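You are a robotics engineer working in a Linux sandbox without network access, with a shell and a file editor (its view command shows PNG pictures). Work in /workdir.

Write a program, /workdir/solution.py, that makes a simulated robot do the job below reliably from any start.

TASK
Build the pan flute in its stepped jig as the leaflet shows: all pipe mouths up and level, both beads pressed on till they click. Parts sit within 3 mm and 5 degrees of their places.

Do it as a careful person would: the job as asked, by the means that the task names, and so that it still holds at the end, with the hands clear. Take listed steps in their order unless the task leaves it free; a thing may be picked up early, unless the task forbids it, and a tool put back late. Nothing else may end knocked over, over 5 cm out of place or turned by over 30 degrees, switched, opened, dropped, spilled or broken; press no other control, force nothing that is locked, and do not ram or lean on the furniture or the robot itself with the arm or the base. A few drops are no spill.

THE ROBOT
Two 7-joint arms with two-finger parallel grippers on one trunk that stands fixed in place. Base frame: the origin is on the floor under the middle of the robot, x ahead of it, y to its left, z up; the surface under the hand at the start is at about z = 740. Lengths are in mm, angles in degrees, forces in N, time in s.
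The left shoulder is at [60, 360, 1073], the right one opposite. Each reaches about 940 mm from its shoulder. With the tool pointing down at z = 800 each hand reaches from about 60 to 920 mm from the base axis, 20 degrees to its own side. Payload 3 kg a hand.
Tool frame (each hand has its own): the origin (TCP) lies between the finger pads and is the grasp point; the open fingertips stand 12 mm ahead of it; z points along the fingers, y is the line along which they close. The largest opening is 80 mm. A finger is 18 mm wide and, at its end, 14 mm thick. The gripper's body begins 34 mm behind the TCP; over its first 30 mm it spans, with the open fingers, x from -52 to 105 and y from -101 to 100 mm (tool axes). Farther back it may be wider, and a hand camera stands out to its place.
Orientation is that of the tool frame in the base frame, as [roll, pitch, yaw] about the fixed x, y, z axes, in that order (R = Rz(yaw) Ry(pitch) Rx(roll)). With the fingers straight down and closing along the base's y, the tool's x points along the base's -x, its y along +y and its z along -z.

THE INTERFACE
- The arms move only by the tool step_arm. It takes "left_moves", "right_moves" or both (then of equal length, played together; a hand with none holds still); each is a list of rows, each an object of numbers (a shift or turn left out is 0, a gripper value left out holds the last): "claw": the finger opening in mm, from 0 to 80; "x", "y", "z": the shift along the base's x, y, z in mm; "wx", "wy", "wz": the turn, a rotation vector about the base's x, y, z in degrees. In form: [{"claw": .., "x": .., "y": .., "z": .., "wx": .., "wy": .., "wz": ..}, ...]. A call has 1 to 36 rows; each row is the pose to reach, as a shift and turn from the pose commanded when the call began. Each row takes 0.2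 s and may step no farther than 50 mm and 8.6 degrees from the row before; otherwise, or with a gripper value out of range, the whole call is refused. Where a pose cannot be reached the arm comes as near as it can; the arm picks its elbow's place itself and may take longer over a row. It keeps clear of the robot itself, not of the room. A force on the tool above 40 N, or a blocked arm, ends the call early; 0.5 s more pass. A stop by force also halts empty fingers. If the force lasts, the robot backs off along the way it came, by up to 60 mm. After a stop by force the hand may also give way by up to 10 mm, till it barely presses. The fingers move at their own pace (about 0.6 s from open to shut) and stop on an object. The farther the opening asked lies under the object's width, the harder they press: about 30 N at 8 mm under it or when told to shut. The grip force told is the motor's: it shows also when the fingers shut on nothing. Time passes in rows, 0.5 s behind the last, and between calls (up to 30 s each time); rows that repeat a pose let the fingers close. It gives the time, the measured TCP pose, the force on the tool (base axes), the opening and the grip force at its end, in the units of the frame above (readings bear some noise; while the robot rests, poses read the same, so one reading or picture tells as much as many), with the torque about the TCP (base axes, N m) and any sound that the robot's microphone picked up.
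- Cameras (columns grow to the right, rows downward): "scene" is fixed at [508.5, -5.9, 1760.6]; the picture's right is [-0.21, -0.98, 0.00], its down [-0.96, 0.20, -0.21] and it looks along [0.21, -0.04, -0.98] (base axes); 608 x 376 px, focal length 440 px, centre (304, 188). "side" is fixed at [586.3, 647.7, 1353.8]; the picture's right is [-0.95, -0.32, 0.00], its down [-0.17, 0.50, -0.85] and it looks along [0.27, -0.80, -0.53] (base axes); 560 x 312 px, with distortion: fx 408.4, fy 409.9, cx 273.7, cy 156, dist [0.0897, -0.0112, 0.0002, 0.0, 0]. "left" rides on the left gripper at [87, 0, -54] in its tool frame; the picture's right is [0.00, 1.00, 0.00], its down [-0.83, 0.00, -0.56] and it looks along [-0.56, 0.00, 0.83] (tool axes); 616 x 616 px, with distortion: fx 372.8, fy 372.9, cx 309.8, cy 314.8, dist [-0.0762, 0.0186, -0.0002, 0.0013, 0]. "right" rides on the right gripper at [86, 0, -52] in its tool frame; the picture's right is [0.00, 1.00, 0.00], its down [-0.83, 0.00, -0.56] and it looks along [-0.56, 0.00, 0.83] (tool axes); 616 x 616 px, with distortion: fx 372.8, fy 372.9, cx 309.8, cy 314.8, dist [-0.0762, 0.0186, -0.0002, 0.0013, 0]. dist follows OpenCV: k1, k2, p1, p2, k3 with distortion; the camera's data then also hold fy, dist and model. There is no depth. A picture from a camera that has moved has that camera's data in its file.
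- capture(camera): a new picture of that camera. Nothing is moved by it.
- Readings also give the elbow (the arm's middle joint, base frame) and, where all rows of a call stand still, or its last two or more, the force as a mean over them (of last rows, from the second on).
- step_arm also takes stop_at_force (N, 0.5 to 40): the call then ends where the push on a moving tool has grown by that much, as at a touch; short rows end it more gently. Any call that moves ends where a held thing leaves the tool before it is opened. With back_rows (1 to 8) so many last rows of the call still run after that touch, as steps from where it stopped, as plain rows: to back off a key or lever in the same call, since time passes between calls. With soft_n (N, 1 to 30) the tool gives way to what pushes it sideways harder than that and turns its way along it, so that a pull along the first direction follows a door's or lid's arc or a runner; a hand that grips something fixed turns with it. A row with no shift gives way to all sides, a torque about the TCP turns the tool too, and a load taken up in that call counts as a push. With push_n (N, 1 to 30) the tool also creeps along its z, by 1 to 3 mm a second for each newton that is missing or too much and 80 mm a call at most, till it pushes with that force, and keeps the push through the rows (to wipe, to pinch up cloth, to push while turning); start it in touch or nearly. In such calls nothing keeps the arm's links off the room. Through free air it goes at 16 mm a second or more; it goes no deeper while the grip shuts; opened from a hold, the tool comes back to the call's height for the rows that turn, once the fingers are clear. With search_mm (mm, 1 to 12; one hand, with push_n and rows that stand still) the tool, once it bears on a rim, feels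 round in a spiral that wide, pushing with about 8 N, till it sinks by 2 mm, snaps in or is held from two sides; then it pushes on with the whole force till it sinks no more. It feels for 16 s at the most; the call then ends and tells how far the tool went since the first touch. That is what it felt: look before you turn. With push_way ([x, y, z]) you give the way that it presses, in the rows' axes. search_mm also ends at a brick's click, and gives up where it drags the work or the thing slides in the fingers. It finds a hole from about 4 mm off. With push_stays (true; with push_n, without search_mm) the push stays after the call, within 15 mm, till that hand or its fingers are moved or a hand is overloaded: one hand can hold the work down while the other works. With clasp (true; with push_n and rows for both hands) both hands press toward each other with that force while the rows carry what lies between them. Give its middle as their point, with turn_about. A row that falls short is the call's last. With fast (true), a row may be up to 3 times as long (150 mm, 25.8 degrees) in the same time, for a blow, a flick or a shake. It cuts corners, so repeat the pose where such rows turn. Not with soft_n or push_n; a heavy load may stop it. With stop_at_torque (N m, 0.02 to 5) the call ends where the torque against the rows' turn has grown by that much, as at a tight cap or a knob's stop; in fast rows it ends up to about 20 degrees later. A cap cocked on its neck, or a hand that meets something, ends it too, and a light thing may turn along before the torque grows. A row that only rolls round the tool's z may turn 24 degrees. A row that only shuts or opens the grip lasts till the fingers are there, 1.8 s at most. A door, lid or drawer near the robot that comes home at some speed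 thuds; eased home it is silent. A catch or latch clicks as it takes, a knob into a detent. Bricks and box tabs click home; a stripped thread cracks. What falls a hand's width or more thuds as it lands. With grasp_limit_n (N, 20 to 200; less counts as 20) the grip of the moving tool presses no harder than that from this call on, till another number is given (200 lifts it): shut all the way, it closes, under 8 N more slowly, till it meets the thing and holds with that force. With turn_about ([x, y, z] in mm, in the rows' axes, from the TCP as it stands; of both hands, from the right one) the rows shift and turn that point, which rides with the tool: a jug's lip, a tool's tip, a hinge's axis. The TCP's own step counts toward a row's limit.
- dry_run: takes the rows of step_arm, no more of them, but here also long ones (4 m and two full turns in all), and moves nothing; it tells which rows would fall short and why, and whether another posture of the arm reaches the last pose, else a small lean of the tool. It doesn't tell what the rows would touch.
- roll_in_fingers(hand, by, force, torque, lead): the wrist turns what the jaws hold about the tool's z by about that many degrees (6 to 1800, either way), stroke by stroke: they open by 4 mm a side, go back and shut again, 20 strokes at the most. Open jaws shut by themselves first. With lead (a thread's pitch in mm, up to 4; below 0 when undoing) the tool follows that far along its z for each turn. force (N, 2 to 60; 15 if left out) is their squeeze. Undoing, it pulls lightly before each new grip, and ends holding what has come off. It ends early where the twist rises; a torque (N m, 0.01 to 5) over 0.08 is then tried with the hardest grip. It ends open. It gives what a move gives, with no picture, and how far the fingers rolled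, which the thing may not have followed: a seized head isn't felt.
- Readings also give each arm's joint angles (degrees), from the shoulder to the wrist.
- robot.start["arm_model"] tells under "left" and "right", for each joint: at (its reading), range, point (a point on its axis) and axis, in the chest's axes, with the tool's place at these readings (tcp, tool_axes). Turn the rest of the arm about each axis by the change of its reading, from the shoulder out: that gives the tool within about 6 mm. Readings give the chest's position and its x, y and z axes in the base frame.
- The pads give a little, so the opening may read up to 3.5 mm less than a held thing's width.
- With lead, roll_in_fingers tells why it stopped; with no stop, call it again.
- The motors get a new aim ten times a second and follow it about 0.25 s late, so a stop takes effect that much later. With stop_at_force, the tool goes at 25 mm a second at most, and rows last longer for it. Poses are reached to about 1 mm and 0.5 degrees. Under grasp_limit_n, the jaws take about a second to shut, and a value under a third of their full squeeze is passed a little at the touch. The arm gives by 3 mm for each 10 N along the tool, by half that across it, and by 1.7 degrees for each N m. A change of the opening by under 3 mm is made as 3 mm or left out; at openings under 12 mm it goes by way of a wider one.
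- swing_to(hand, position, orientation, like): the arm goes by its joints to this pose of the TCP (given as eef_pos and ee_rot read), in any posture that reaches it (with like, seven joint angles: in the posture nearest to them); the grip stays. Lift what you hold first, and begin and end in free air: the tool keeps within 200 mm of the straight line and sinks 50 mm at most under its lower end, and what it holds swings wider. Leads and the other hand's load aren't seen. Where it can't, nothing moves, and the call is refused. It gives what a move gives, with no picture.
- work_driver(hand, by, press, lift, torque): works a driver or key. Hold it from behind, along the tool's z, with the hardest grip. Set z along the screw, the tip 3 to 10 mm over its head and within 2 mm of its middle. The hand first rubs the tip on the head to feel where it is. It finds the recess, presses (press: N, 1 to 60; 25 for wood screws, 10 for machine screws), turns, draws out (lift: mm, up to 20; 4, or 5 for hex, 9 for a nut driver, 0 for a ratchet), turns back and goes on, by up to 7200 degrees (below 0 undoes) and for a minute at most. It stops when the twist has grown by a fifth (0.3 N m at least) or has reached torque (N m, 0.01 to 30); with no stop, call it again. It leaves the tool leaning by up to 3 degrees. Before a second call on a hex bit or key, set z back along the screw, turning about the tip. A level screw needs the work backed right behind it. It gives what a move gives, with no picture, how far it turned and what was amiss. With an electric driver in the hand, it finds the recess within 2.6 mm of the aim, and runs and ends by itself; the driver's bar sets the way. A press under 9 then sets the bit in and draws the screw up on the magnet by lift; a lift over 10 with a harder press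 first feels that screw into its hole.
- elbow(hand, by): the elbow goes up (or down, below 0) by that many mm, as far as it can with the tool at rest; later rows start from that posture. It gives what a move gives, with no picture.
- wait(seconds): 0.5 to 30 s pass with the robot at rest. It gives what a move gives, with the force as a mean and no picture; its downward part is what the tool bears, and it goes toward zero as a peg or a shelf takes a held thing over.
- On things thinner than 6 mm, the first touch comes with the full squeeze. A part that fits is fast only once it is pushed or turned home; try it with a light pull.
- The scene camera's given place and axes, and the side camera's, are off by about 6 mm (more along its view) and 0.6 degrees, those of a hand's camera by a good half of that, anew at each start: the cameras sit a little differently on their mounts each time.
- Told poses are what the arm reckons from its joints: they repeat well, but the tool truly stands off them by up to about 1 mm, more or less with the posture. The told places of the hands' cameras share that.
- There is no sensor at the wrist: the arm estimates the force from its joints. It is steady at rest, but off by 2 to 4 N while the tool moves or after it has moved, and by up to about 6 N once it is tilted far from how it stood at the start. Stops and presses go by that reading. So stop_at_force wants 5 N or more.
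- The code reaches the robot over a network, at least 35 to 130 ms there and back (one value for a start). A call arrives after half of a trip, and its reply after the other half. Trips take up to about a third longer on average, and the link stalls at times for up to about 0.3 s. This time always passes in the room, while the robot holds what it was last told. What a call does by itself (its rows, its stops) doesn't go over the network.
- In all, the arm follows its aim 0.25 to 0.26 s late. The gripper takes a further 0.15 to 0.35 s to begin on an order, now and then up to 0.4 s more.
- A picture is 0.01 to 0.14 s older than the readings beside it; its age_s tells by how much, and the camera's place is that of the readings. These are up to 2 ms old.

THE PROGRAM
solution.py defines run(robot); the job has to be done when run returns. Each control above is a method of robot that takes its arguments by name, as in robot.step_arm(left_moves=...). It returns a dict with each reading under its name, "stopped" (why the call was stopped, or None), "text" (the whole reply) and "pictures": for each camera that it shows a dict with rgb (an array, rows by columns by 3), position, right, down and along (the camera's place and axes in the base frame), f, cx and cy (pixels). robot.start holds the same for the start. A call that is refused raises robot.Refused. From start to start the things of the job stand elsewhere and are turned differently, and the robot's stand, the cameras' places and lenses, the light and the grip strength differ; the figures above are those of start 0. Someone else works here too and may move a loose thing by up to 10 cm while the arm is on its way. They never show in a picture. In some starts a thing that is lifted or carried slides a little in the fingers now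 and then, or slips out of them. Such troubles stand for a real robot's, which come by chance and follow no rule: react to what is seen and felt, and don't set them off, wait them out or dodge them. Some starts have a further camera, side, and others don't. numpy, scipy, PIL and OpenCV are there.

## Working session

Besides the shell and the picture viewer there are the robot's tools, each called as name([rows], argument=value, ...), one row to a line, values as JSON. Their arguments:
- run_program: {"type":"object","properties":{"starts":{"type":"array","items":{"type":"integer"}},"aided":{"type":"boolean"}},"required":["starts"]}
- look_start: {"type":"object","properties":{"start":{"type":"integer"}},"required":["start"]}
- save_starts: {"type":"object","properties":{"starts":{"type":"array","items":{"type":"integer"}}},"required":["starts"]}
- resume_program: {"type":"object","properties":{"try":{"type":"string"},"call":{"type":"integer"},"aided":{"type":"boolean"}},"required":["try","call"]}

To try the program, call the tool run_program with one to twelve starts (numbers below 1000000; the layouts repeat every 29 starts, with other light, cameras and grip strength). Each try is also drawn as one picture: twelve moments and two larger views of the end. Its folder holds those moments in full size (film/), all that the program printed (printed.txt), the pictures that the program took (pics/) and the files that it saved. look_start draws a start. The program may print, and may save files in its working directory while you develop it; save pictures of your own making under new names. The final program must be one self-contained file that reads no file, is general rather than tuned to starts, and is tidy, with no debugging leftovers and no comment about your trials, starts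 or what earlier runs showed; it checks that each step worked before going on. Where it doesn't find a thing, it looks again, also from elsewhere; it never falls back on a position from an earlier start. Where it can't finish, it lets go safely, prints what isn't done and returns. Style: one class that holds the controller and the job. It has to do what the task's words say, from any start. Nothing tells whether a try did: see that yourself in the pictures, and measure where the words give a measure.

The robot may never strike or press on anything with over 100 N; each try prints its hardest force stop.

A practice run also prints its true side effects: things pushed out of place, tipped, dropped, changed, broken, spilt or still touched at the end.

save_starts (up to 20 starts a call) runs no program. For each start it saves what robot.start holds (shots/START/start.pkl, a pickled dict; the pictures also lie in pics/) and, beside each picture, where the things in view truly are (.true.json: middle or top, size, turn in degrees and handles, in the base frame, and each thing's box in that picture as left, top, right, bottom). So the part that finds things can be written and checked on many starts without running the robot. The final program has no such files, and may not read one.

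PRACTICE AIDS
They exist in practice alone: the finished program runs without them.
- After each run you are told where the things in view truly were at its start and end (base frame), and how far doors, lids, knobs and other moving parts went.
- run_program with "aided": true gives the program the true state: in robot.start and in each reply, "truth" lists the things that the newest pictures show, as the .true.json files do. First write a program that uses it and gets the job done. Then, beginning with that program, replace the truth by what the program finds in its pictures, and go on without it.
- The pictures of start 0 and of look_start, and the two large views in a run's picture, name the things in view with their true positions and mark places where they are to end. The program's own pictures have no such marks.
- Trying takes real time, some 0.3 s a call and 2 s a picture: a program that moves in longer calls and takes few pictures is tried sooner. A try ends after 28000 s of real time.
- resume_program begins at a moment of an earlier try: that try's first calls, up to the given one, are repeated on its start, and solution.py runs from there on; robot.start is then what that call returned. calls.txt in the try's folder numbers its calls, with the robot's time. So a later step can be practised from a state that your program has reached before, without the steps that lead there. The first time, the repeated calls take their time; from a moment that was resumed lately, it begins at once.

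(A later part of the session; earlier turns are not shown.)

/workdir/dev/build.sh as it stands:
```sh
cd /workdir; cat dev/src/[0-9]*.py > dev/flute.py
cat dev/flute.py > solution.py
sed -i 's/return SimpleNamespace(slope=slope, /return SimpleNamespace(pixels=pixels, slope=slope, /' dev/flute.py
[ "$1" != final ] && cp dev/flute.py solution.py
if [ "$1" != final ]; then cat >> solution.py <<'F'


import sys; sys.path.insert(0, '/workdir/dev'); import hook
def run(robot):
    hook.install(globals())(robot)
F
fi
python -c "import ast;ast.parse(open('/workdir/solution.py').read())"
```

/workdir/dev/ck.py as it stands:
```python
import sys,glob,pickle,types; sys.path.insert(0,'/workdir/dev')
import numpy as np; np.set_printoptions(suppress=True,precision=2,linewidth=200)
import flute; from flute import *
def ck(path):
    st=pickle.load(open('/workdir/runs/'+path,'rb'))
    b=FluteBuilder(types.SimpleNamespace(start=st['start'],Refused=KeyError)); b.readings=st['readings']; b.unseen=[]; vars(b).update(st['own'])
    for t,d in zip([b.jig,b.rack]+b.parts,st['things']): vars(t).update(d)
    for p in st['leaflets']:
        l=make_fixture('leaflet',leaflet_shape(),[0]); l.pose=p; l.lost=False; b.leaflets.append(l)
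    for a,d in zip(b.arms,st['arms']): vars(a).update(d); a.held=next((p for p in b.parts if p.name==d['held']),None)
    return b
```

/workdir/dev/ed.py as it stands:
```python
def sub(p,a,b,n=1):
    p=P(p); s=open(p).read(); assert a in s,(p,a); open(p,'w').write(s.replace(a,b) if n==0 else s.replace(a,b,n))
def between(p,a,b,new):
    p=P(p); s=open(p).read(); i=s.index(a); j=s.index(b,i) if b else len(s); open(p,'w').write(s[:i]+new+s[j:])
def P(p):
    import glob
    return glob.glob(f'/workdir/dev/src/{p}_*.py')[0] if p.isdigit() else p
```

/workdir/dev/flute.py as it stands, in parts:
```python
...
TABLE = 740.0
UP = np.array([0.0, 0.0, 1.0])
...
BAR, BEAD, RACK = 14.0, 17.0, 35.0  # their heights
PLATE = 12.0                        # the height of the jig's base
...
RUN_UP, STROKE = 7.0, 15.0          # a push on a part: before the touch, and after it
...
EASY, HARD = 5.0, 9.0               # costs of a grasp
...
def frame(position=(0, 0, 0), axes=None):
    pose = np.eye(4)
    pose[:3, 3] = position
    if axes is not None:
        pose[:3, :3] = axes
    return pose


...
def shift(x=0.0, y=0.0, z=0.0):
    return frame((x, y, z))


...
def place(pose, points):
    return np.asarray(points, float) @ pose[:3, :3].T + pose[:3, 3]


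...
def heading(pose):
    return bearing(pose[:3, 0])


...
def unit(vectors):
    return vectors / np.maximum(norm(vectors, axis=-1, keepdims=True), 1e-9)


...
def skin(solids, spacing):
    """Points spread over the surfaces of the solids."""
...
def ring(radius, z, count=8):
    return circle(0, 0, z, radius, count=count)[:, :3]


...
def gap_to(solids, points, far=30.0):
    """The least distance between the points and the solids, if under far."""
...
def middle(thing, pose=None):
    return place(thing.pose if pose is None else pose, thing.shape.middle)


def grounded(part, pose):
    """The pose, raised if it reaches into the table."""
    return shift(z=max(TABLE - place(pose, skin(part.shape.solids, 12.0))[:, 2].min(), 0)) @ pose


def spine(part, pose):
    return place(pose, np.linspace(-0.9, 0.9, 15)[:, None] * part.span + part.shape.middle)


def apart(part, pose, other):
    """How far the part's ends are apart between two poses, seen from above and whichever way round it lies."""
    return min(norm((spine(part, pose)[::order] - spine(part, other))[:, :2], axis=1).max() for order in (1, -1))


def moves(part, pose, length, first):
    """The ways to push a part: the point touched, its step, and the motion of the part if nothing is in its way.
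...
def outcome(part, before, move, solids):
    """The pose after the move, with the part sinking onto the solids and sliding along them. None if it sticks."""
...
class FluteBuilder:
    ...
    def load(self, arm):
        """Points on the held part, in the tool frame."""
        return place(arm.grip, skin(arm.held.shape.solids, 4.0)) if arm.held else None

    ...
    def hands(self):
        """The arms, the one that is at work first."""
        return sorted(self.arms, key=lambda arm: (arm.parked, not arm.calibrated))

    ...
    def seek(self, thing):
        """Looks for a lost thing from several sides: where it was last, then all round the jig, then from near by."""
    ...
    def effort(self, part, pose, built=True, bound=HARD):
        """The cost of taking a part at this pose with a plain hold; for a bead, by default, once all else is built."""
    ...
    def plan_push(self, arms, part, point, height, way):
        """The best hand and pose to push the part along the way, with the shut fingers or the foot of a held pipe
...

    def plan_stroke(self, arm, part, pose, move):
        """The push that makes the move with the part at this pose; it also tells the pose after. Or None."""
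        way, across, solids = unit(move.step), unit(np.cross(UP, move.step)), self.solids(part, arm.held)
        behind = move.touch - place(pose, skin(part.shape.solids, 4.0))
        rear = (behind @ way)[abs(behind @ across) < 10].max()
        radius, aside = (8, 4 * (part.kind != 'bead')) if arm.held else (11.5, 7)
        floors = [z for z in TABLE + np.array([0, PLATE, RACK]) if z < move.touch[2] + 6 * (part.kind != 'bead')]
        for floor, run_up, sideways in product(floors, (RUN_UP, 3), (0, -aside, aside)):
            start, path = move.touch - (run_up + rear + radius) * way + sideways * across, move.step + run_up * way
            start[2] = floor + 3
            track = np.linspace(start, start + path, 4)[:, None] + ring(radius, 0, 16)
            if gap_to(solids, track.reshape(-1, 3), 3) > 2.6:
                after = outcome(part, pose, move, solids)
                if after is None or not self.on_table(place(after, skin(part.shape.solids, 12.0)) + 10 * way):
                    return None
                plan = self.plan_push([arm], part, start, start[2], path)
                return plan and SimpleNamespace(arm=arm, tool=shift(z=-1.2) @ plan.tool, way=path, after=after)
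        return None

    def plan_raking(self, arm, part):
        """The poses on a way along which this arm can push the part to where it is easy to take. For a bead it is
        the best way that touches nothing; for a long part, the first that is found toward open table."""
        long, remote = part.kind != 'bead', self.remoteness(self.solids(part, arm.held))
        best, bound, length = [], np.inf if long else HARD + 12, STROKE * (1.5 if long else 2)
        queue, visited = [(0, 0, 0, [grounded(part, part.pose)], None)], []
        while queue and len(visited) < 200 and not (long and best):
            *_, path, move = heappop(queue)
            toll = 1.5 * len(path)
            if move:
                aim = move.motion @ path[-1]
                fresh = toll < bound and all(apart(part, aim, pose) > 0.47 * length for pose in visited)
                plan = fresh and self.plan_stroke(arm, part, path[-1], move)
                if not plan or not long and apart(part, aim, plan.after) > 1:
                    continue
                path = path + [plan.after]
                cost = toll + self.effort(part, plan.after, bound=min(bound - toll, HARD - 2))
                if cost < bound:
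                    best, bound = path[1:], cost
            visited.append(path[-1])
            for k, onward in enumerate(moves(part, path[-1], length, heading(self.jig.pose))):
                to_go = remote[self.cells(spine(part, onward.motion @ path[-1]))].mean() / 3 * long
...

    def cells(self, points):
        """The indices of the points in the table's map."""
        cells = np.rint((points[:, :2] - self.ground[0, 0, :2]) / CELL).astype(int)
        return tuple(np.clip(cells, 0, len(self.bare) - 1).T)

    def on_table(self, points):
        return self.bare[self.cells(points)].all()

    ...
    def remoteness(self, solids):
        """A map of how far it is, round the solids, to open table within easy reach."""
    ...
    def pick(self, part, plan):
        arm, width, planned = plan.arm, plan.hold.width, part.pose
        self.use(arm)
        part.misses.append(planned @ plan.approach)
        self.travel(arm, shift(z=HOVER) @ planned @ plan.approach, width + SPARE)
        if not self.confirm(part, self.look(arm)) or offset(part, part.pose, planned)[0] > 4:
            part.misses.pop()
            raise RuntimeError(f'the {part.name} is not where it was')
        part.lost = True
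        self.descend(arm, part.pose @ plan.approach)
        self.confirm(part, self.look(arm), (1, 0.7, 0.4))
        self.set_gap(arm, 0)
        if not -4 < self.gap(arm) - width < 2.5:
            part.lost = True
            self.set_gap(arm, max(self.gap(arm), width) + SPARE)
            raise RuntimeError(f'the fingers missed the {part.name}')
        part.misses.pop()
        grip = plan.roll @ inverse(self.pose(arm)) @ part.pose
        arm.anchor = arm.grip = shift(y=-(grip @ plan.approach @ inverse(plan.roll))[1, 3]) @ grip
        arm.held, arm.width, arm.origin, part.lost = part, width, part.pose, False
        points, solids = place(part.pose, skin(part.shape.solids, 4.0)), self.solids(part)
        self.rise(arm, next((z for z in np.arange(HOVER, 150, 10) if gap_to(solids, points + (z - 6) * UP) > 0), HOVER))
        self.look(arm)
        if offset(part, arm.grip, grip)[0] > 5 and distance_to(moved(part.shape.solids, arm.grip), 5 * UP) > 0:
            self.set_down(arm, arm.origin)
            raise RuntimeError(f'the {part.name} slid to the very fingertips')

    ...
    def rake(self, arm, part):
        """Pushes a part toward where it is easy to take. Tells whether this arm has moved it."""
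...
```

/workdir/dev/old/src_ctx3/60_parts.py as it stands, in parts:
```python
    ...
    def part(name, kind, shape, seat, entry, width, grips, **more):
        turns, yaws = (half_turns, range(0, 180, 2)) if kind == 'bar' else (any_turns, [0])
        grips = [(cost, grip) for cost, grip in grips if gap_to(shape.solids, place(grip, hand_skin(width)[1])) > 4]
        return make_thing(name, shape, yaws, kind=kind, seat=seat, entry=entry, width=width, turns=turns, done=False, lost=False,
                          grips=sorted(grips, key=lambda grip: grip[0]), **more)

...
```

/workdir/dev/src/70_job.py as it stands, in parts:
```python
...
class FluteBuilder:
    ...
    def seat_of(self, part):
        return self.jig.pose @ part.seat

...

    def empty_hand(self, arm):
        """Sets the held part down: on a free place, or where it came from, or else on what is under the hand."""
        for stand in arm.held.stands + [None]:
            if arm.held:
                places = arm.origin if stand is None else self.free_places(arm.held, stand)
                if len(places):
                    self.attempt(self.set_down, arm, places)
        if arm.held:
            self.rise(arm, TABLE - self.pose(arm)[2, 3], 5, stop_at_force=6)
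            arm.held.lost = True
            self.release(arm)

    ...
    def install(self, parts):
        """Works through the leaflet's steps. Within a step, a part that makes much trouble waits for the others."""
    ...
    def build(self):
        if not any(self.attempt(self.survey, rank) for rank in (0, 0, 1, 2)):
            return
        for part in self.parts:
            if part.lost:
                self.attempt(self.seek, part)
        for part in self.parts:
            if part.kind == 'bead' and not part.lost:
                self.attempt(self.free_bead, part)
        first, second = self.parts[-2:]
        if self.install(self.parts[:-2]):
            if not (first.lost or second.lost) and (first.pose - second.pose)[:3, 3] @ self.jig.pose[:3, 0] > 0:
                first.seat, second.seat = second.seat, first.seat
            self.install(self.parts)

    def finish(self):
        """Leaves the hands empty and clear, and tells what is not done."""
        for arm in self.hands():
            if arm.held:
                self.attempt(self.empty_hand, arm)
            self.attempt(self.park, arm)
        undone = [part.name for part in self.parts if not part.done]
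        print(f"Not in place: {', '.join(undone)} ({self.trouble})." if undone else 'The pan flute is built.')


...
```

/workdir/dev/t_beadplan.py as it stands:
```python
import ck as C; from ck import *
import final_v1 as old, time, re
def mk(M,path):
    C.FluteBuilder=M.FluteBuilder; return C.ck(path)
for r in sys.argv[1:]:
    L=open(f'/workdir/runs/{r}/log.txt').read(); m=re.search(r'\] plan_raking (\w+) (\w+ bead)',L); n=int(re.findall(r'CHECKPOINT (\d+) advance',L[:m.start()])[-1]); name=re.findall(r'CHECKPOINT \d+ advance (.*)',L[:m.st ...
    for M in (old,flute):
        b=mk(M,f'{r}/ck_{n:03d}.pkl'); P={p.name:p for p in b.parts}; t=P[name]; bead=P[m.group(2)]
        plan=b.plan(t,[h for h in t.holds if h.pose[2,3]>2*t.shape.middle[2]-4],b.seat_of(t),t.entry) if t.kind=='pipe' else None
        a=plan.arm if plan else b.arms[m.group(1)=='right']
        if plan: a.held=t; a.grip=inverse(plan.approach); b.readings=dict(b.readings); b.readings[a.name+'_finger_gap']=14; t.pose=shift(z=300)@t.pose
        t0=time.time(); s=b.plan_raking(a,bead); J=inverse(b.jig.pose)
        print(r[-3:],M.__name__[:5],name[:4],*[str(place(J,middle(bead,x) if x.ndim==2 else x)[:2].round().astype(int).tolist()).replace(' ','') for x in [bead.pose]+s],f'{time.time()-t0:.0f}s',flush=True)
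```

```bash
cd /workdir; cat > dev/e10.py <<'E'
from ed import *
between('70','    def plan_stroke(','    def cells(',
'''    def plan_stroke(self, arm, part, pose, move):
        """The push that makes the move with the part at this pose; it also tells the pose after. Or None."""
        way, across, solids = unit(move.step), unit(np.cross(UP, move.step)), self.solids(part, arm.held)
        behind = move.touch - place(pose, skin(part.shape.solids, 4.0))
        rear = (behind @ way)[abs(behind @ across) < 10].max()
        radius, aside = (8, 4) if arm.held else (11.5, 7)
        floors = [z for z in TABLE + np.array([0, PLATE, RACK]) if z < move.touch[2] + 6 * (part.kind != 'bead')]
        for floor, run_up, sideways in product(floors, (RUN_UP, 3), aside * np.array([0, -0.5, 0.5, -1, 1])):
            start, path = move.touch - (run_up + rear + radius) * way + sideways * across, move.step + run_up * way
            start[2] = floor + 3
            track = np.linspace(start, start + path, 4)[:, None] + ring(radius, 0, 16)
            if gap_to(solids, track.reshape(-1, 3), 3) > 2.6:
                if arm.held and part.kind == 'bead':
                    glance = frame(-sideways * across * norm(move.step) / (rear + radius))
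                    move = move._replace(motion=glance @ move.motion)
                after = outcome(part, pose, move, solids)
                if after is None or not self.on_table(place(after, skin(part.shape.solids, 12.0)) + 10 * way):
                    return None
                plan = self.plan_push([arm], part, start, start[2], path)
                return plan and SimpleNamespace(arm=arm, tool=shift(z=-1.2) @ plan.tool, way=path, after=after)
        return None

    def plan_raking(self, arm, part):
        """The poses on a way along which this arm can push the part to where it is easy to take. For a bead it is
        the shortest way with room to spare; for a long part, the first that is found toward open table."""
        long, solids = part.kind != 'bead', self.solids(part, arm.held)
        best, bound, length = [], np.inf if long else HARD + 25, STROKE * (1.5 if long else 2)
        queue, visited, remote = [(0, [grounded(part, part.pose)], None)], [], self.remoteness(solids)
        while queue and len(visited) < 200 and not (long and best):
            *_, toll, path, move = heappop(queue)
            if move:
                aim = move.motion @ path[-1]
                fresh = toll < bound and all(apart(part, aim, pose) > 0.47 * length for pose in visited)
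                plan = fresh and self.plan_stroke(arm, part, path[-1], move)
                if not plan:
                    continue
                path = path + [plan.after]
                cost = toll + self.effort(part, plan.after, bound=min(bound - toll, HARD - 2))
                if cost < bound:
                    best, bound = path[1:], cost
            visited.append(path[-1])
            for k, onward in enumerate(moves(part, path[-1], length, heading(self.jig.pose))):
                points = spine(part, onward.motion @ path[-1])
                spent = toll + 1.5 + (0 if long else min((18 - gap_to(solids, points, 18)) ** 2 / 16, 3))
                to_go = remote[self.cells(points)].mean() / 2 * long
                heappush(queue, (spent + to_go, len(visited), k, spent, path, onward))
        return best

''')
sub('70','''            part.lost = True
            self.seek(part)
            raise RuntimeError(f'no hand''','''            part.lost, part.toil = True, part.toil + 6
            self.seek(part)
            raise RuntimeError(f'no hand''')
E
cd dev; python e10.py; cd ..; sh dev/build.sh; cat > dev/t_534.py <<'E'
from ck import *
import time
for path,name in (('034_start534/ck_145.pkl','second bead'),('034_start534/ck_295.pkl','second bead'),('034_start534/ck_286.pkl','second bead')):
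    b=ck(path); bead=next(p for p in b.parts if p.name==name); a=b.hands()[0]; t=time.time()
    s=b.plan_raking(a,bead); print(path,a.name,a.held and a.held.name,middle(bead).round(1),[middle(bead,x)[:2].round(1).tolist() for x in s],round(time.time()-t))
    if s:
        b.push=lambda plan:print('  push',plan.tool[:3,3].round(1),plan.way.round(1),middle(bead,plan.after).round(1)); b.follow=lambda *a:True
        b.rake(a,bead); print('  effort',b.effort(bead,bead.pose))
E
python dev/t_534.py; sed -i 's/for M in (old,flute)/for M in (flute,)/' dev/t_beadplan.py; (python dev/t_beadplan.py 034_start534 034_start525 034_start547 > /tmp/a.txt 2>&1 & python dev/t_beadplan.py 034_start541 034_start544 029_start447 029_start476 > /tmp/b.txt 2>&1; wait); cat /tmp/a.txt /tmp/b.txt
```

```text
034_start534/ck_145.pkl left orange pipe [747.2 117.6 747.9] [[717.2, 117.4]] 0
  push [770.8 115.5 859.5] [-22.   -0.2   0. ] [732.2 117.4 747.8]
  push [755.7 115.1 859.5] [-22.  -0.   0.] [717.2 117.4 747.8]
  effort 4.4134495460105505
034_start534/ck_295.pkl left red pipe [747.2 117.6 747.9] [[717.2, 117.4]] 1
  push [770.8 117.1 875.1] [-22.   -0.2   0. ] [732.2 117.4 747.8]
  push [755.7 116.7 875.1] [-22.  -0.   0.] [717.2 117.4 747.8]
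  effort 4.594793202583935
034_start534/ck_286.pkl right None [747.2 117.6 747.9] [] 0
534 flute red  [-110,75] [-117,104] [-147,104] [-176,96] [-205,89] [-234,81] [-263,73] [-285,52] 36s
525 flute red  [26,72] [56,72] [86,72] [116,72] [145,65] [145,35] 19s
547 flute red  [103,65] [133,74] [159,89] 4s
541 flute red  [-18,66] [12,66] [42,66] [72,66] [102,66] [132,66] [162,66] 32s
544 flute red  [-300,-1] [-274,14] [-274,44] [-248,59] [-226,80] 12s
447 flute red  [-109,76] [-138,83] [-168,83] [-198,83] [-224,68] [-253,61] [-282,53] 36s
476 flute red  [-109,75] [-130,96] [-159,104] [-185,89] [-214,81] [-240,66] [-269,59] 33s
```

```bash
cd /workdir; python - <<'E'
import sys; sys.path.insert(0,'dev')
from ed import *
sub('70','min((18 - gap_to(solids, points, 18)) ** 2 / 16, 3)','min((16 - gap_to(solids, points, 16)) ** 2 / 16, 3)')
E
sh dev/build.sh; (python dev/t_beadplan.py 034_start534 034_start525 034_start547 > /tmp/a.txt 2>&1 & python dev/t_beadplan.py 034_start541 034_start544 029_start447 029_start476 > /tmp/b.txt 2>&1; wait); cat /tmp/a.txt /tmp/b.txt; (python dev/t_fall2.py 0 2 > /tmp/a.txt 2>&1 & python dev/t_fall2.py 1 2 > /tmp/b.txt 2>&1; wait); cat /tmp/a.txt /tmp/b.txt | awk '{print $(NF-2)}' | sort | uniq -c; grep -h NO /tmp/a.txt /tmp/b.txt
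```

```text
534 flute red  [-110,75] [-139,68] [-139,38] [-139,8] [-139,-22] [-139,-52] [-139,-82] 35s
525 flute red  [26,72] [56,72] [86,72] [116,72] [145,65] [145,35] 19s
547 flute red  [103,65] [133,74] [159,89] 4s
541 flute red  [-18,66] [12,66] [42,66] [72,66] [102,66] [132,66] [162,66] 31s
544 flute red  [-300,-1] [-274,14] [-266,43] [-245,64] [-219,79] 11s
447 flute red  [-109,76] [-138,68] [-146,39] [-146,9] [-146,-21] [-145,-52] [-141,-82] 36s
476 flute red  [-109,75] [-138,67] [-146,38] [-146,8] [-146,-22] [-145,-52] [-141,-82] 39s
      5 1
      8 10
     10 11
      2 12
      3 13
      1 14
      3 15
      2 16
      4 17
      2 18
      1 19
      9 2
      1 20
      1 21
      1 25
      1 26
      1 28
     15 3
      6 4
     11 5
      6 6
      6 7
      3 8
      3 9
      5 NO
      1 NOPICK
66 start428 gree [-153.  -21.   42.] [-0.5 -0.8  0.3] cleared -> NO 0 6
92 start419 teal [-92. 150.   9.] [ 1.  -0.1  0. ] never -> NOPICK 0 9
41 start476 yell [-148.  -26.   40.] [ 0.8 -0.5 -0.4] cleared -> NO 0 1
81 start407 teal [-3. 54. 16.] [-1.  -0.3  0.2] never -> NO 0 27
97 start476 gree [ 27. 124.   8.] [-1.   0.2 -0. ] never -> NO 0 10
107 start415 red  [-115.   59.   29.] [-0.1 -0.9  0.3] never -> NO 0 14
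```

```bash
cd /workdir; echo 034_start534/ck_286.pkl > dev/resume.txt; sed -n 284,288p runs/034_start534/calls.txt
```

```text
284 480.1 s step_arm
285 481.6 s step_arm
286 481.7 s capture
287 489.0 s step_arm
288 493.6 s step_arm
```

resume_program(try="034_start534", call=286)

```text
start 534: the program ran to its end; ended at 1031 s after 301 calls; force stops 1, the hardest at 40 N; side effects: none; picture: runs/035_start534/film.png
truly, at the start (base frame, mm): pegged flute bar middle [701.0, -223.0, 767.0], turned 8.0 degrees; upper flute bar middle [751.0, -301.0, 747.0], turned 0.0 degrees; flute pipe middle [835.0, 148.0, 812.0], turned -90.0 degrees; flute pipe middle [685.0, 148.0, 805.0], turned -90.0 degrees; flute pipe middle [810.0, 192.0, 798.0], turned -90.0 degrees; flute pipe middle [710.0, 192.0, 795.0], turned -90.0 degrees; flute pipe middle [785.0, 148.0, 790.0], turned -90.0 degrees; flute pipe middle [735.0, 148.0, 785.0], turned -90.0 degrees; flute pipe middle [760.0, 192.0, 780.0], turned -90.0 degrees; locking bead middle [890.0, 74.0, 749.0], turned -28.0 degrees; locking bead middle [728.0, 21.0, 749.0], turned 154.0 degrees; teal gift box left front ear middle [663.0, 386.0, 741.0], turned to -0.0 degrees (shut 90.0, open 0.0)
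truly, at the end (base frame, mm): pegged flute bar middle [815.0, -35.0, 859.0], turned 90.0 degrees; upper flute bar middle [815.0, -35.0, 869.0], turned 90.0 degrees; flute pipe middle [815.0, 28.0, 828.0], turned -78.0 degrees; flute pipe middle [815.0, 7.0, 835.0], turned -146.0 degrees; flute pipe middle [815.0, -14.0, 842.0], turned -121.0 degrees; flute pipe middle [815.0, -35.0, 845.0], turned -56.0 degrees; flute pipe middle [815.0, -56.0, 850.0], turned -146.0 degrees; flute pipe middle [815.0, -77.0, 855.0], turned -33.0 degrees; flute pipe middle [815.0, -98.0, 859.0], turned -34.0 degrees; locking bead middle [748.0, -261.0, 749.0], turned -62.0 degrees; locking bead middle [816.0, -125.0, 885.0], turned -160.0 degrees
truly, parts that move: teal gift box left front ear turns from 90 (shut) to 0 (open) degrees: -0 at the start, -0 to -0 on the way, -0 at the end; teal gift box inner wall turns from 90 (shut) to 0 (open) degrees: -0 at the start, -0 to -0 on the way, -0 at the end; teal gift box wall top turns from 90 (shut) to 0 (open) degrees: -0 at the start, -0 to -0 on the way, -0 at the end; teal gift box front wall turns from 90 (shut) to 0 (open) degrees: -0 at the start, -0 to -0 on the way, -0 at the end; teal gift box right front ear turns from 90 (shut) to 0 (open) degrees: -0 at the start, -0 to -0 on the way, -0 at the end
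rake t=502..521 left second bead
rake_with_pipe t=482..538 second bead
seek t=538..557 second bead
TROUBLE t=633 n=363 second bead : the second bead does not go into its place
empty_hand t=634..649 right
TROUBLE t=710 n=406 second bead : the second bead does not go into its place
empty_hand t=712..726 right
TROUBLE t=788 n=449 second bead : the second bead does not go into its place
empty_hand t=789..801 right
TROUBLE t=862 n=492 second bead : the second bead does not go into its place
empty_hand t=864..876 right
TROUBLE t=937 n=535 second bead : the second bead does not go into its place
empty_hand t=939..951 right
TROUBLE t=1012 n=578 second bead : the second bead does not go into its place
empty_hand t=1013..1026 right
Not in place: second bead (the second bead does not go into its place).
real 1114 clock 1030.6 clicks 1 leaflets 2
```

```bash
cd /workdir; grep -E "nudge|fit second|travel|CHECK|play!|TROUBLE|force" runs/035_start534/log.txt | cut -c1-200 | head -60; python - <<'E'
import pickle,glob
for f in ['runs/034_start534/ck_248.pkl','runs/034_start534/ck_286.pkl']+sorted(glob.glob('runs/035_start534/ck_*'))[:3]:
    st=pickle.load(open(f,'rb')); print(f,[(t['seat'][0,3],t['done'],t['pose'][:3,3].round().tolist()) for t in st['things'][-2:]])
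E
```

```text
[    1] CHECKPOINT 286 advance second bead
[    4] travel right [ 400. -500. 1190.]
[    9] travel left [814.9  30.9 947.7] 25
[   15]   play l n=9 claw=None {'stop_at_force': 8} t=497.1 at [814.9  30.7 892.3] err [-0.1  0.2 -0.2 -0.3  0.  -0.2] F [0.1, 0.9, 0.1] gap 24.5 0.1 q [ 13  61  15  54  -1  56 -50]  
[   23] nudge left second bead [717.2 117.4 740. ]
[   23] travel left [770.7 116.8 910. ] None
[   31]   play l n=6 claw=None {'stop_at_force': 8} t=509.8 at [770.4 116.5 874.9] err [-0.3 -0.3 -0.1 -0.2 -0.3 -0.2] F [1.2, 0.7, 0.0] gap 15.1 26.3 q [ 14  42   6  91   0  31 -12]  
[   33]   play l n=5 claw=None {'stop_at_force': 10} t=511.3 at [748.6 116.3 875.5] err [-0.1 -0.3  0.5 -0.2 -0.3 -0.2] F [2.4, 0.7, -0.6] gap 15.1 25.5 q [ 14  39   6  97   0  28 -12]  
[   36]     fit second bead [3] sup 0.71 n 47 at [732.9 117.2 740. ] -9.9 d [ 0.72 -0.21  0.01 -0.    0.   -0.03] 0.0s
[   36] nudge -> True 13.5s
[   36] nudge left second bead [717.2 117.4 740. ]
[   37] travel left [756.4 116.1 910. ] None
[   42]   play l n=6 claw=None {'stop_at_force': 8} t=517.8 at [756.2 116.1 874.5] err [-0.2 -0.  -0.5 -0.2 -0.2 -0.2] F [1.1, -0.4, 1.3] gap 15.1 26.1 q [ 14  40   6  95  -1  29 -12]  
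[   44]   play l n=5 claw=None {'stop_at_force': 10} t=519.3 at [734.6 116.  875.6] err [ 0.2 -0.4  0.6  0.1  0.  -0.2] F [2.1, 0.4, -0.8] gap 15.1 26.6 q [ 14  37   6 100  -1  27 -11]  
[   46]     fit second bead [4] sup 0.62 n 47 at [718.3 117.1 740. ] -9.9 d [ 0.4  -0.28  0.   -0.    0.   -0.03] 0.0s
[   46] nudge -> True 10.2s
[   46] CHECKPOINT 309 seat left
[   46] travel left [ 782.4   31.5 1025.1]
[   63]   play l n=32 claw=None {'stop_at_force': 16} t=534.8 at [814.2  30.8 892.7] err [ 0.3 -0.5  4.6  0.  -0.2 -0.3] F [0.4, 0.2, 6.4] gap 15.1 25.9 q [ 13  60  16  56  -1  54 -50]  
[   67] CHECKPOINT 319 advance red pipe
[   67] CHECKPOINT 319 advance second bead
[   67] travel left [ 714.5  136.9 1019.8] 80
[   69] travel left [ 700.2  108.3 1019.8] 80
[   75]     fit second bead [9, 10] sup 0.67 n 73 at [717.7 116.8 756.9] -0.3 d [-0.  0.  0.  0.  0.  0.] 0.0s
[   75] travel left [721.3 116.3 845.3] 80
[   80] travel left [718.3 120.4 845.3] 80
[   85]     fit second bead [11, 12, 10] sup 0.73 n 186 at [718.2 117.9 741.2] -0.0 d [-0.  0.  0.  0. -0. -0.] 0.0s
[   85] CHECKPOINT 327 advance second bead
[   86] travel left [ 400.  500. 1190.]
[   90] travel right [716.3 112.6 815. ] 28
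[   95]     fit second bead [13] sup 0.79 n 77 at [718.6 116.8 741.3] -0.2 d [ 0.38 -1.08  0.02 -0.07 -0.   -0.16] 0.0s
[   97]   play r n=10 claw=None {'stop_at_force': 8} t=574.4 at [717.2 111.7 760.7] err [ 0.6  0.1  0.7  0.3  0.2 -0.1] F [-2.1, 0.2, -1.9] gap 28.4 0.1 q [ 29  73  15  51 -24  50 -43]  
[   98]     fit second bead [14] sup 0.68 n 72 at [718.5 116.7 740.4] -0.2 d [-0.07 -0.04 -0.81 -0.16  0.   -0.06] 0.0s
[  102]     fit second bead [15] sup 0.60 n 43 at [720.5 117.3 796.4] -0.4 d [-0.91 -0.2  -0.78 -0.08 -0.02  0.01] 0.0s
[  102]     fit second bead [15] sup 0.66 n 43 at [720.6 118.1 796. ] -0.4 d [-1.69 -0.19 -0.37 -0.03 -0.03  0.04] 0.0s
[  102]     fit second bead [15] sup 0.67 n 44 at [720.7 118.6 795.8] -0.7 d [-2.19 -1.5  -8.    0.22 -0.34  0.28] 0.0s
[  102]     fit second bead [15] sup 0.15 n 69 at [721.1 117.1 779.5] -0.5 d [-0.77 -0.65  0.21 -0.07  0.12  0.12] 0.0s
[  102]     fit second bead [15] sup 0.11 n 71 at [720.8 116.3 772.5] -0.5 d [-0.54 -0.44 -1.    0.08  1.76  0.08] 0.0s
[  102]     fit second bead [15] sup 0.16 n 78 at [720.1 115.9 764.3] -0.4 d [ 1.97  0.19 -0.39  0.07 -4.15 -0.04] 0.0s
[  102] CHECKPOINT 336 seat right
[  102] travel right [ 778.6 -127.6  923.3]
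[  110]     fit second bead [16] sup 0.75 n 44 at [ 783.8 -123.7  903.9] -49.9 d [-1.28 -0.22 -0.56 -0.03 -0.01  0.01] 0.0s
[  110]     fit second bead [16] sup 0.74 n 44 at [ 784.4 -123.2  903.4] -50.0 d [-2.14 -0.23 -0.07  0.01  0.16  0.04] 0.0s
[  113]     fit second bead [17] sup 0.76 n 43 at [ 815.3 -123.8  902.5] -49.9 d [-1.09 -0.26 -0.73  0.07 -0.06  0.02] 0.0s
[  113]     fit second bead [17] sup 0.76 n 44 at [ 815.6 -123.6  902.3] -50.0 d [-1.41 -0.25 -0.51  0.05 -0.27  0.05] 0.0s
[  117]   play r n=6 claw=None {'stop_at_force': 16} t=587.0 at [ 811.8 -127.9  911.8] err [ 1.1 -0.1 20.4  0.4 -0.5 -0.1] F [-1.4, 0.1, 0.0] gap 16.9 26.4 q [ 10  57  12  55 -10  68 -19]  {'stopped i
[  118]     fit second bead [18] sup 0.74 n 44 at [ 816.7 -124.   892.8] -49.9 d [-1.24 -0.21 -1.18 -0.11 -0.01  0.01] 0.0s
[  118]     fit second bead [18] sup 0.73 n 44 at [ 816.9 -123.8  892.6] -50.0 d [-1.61 -0.21 -1.01 -0.25  0.24  0.04] 0.0s
[  120]     fit second bead [19] sup 0.78 n 44 at [ 814.6 -124.   901.8] -49.9 d [-1.35 -0.24 -1.16  0.04 -0.05  0.02] 0.0s
[  120]     fit second bead [19] sup 0.78 n 44 at [ 814.8 -123.9  901.6] -50.0 d [-1.58 -0.24 -1.03  0.02 -0.07  0.05] 0.0s
[  123]     fit second bead [20] sup 0.75 n 44 at [ 814.7 -124.1  902.1] -49.9 d [-1.32 -0.26 -1.17  0.08 -0.04  0.02] 0.0s
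[  123]     fit second bead [20] sup 0.77 n 44 at [ 814.9 -123.9  901.9] -50.0 d [-1.59 -0.25 -1.04  0.1   0.11  0.05] 0.0s
[  128]   play r n=6 claw=None {'stop_at_force': 16} t=591.8 at [ 809.9 -128.1  912. ] err [-0.4 -0.2 20.7 -0.   0.4 -0.2] F [-2.5, -1.6, 1.5] gap 16.9 26.0 q [ 11  57  12  54 -10  70 -19]  {'stopped 
[  129]     fit second bead [21] sup 0.75 n 44 at [ 814.5 -124.4  892.9] -50.0 d [-1.16 -0.22 -1.23 -0.02 -0.04  0.01] 0.0s
[  129]     fit second bead [21] sup 0.76 n 44 at [ 814.6 -124.2  892.9] -50.1 d [-1.32 -0.22 -1.16 -0.2  -0.11  0.04] 0.0s
[  172]     fit second bead [22] sup 0.67 n 44 at [ 813.8 -119.3  892.9] -50.8 d [-1.26 -0.18 -1.19  0.06 -0.07  0.01] 0.0s
[  172]     fit second bead [22] sup 0.69 n 43 at [ 814.3 -119.1  892.7] -50.9 d [-1.55 -0.18 -1.    0.42 -0.5   0.03] 0.0s
[  175]     fit second bead [23] sup 0.69 n 44 at [ 813.8 -124.   897.7] -49.9 d [-1.19 -0.21 -1.22  0.16 -0.08  0.01] 0.0s
[  175]     fit second bead [23] sup 0.71 n 43 at [ 813.8 -124.   897.7] -50.0 d [-1.1  -0.19 -1.25  0.23 -0.4   0.04] 0.0s
[  178]     fit second bead [24] sup 0.77 n 44 at [ 815.1 -124.8  902.4] -49.8 d [-1.39 -0.21 -1.12  0.17 -0.12  0.01] 0.0s
runs/034_start534/ck_248.pkl [(np.float64(-90.0), False, [728.0, 22.0, 740.0]), (np.float64(90.0), False, [747.0, 118.0, 740.0])]
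runs/034_start534/ck_286.pkl [(np.float64(90.0), True, [815.0, -124.0, 876.0]), (np.float64(-90.0), False, [747.0, 118.0, 740.0])]
runs/035_start534/ck_286.pkl [(np.float64(-90.0), True, [815.0, -124.0, 876.0]), (np.float64(90.0), False, [747.0, 118.0, 740.0])]
runs/035_start534/ck_309.pkl [(np.float64(-90.0), True, [815.0, -124.0, 876.0]), (np.float64(90.0), False, [718.0, 117.0, 740.0])]
runs/035_start534/ck_319.pkl [(np.float64(-90.0), True, [815.0, 56.0, 875.0]), (np.float64(90.0), False, [718.0, 117.0, 740.0])]
```

```bash
cd /workdir; cat > dev/e11.py <<'E'
from ed import *
between('70','        first, second = self.parts[-2:]','    def finish',
'''        if self.install(self.parts[:-2]):
            self.share_pegs(*self.parts[-2:])
            self.install(self.parts)

''')
sub('70','''    def empty_hand(self''','''    def share_pegs(self, first, second):
        """Gives each bead the peg on its side."""
        if not (first.lost or second.lost):
            if (first.pose - second.pose)[:3, 3] @ (self.seat_of(first) - self.seat_of(second))[:3, 3] < 0:
                first.seat, second.seat = second.seat, first.seat

    def empty_hand(self''')
E
cd dev; python e11.py; cd ..; sh dev/build.sh; tail -42 dev/src/70_job.py; touch dev/faults.txt; ls dev/exp.py
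```

```text
            part.lost, part.toil = True, part.toil + 6
            self.seek(part)
            raise RuntimeError(f'no hand can take the {part.name} from where it lies')

    def install(self, parts):
        """Works through the leaflet's steps. Within a step, a part that makes much trouble waits for the others."""
        while undone := [part for part in parts if not part.done]:
            part = min(undone, key=lambda other: (other.step, other.toil // 10))
            if part.toil >= 30:
                return False
            part.toil += 1 if self.attempt(self.advance, part) else 4
        return True

    def build(self):
        if not any(self.attempt(self.survey, rank) for rank in (0, 0, 1, 2)):
            return
        for part in self.parts:
            if part.lost:
                self.attempt(self.seek, part)
        for part in self.parts:
            if part.kind == 'bead' and not part.lost:
                self.attempt(self.free_bead, part)
        if self.install(self.parts[:-2]):
            self.share_pegs(*self.parts[-2:])
            self.install(self.parts)

    def finish(self):
        """Leaves the hands empty and clear, and tells what is not done."""
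        for arm in self.hands():
            if arm.held:
                self.attempt(self.empty_hand, arm)
            self.attempt(self.park, arm)
        undone = [part.name for part in self.parts if not part.done]
        print(f"Not in place: {', '.join(undone)} ({self.trouble})." if undone else 'The pan flute is built.')


def run(robot):
    builder = FluteBuilder(robot)
    try:
        builder.build()
    finally:
        builder.finish()ls: cannot access 'dev/exp.py': No such file or directory
```

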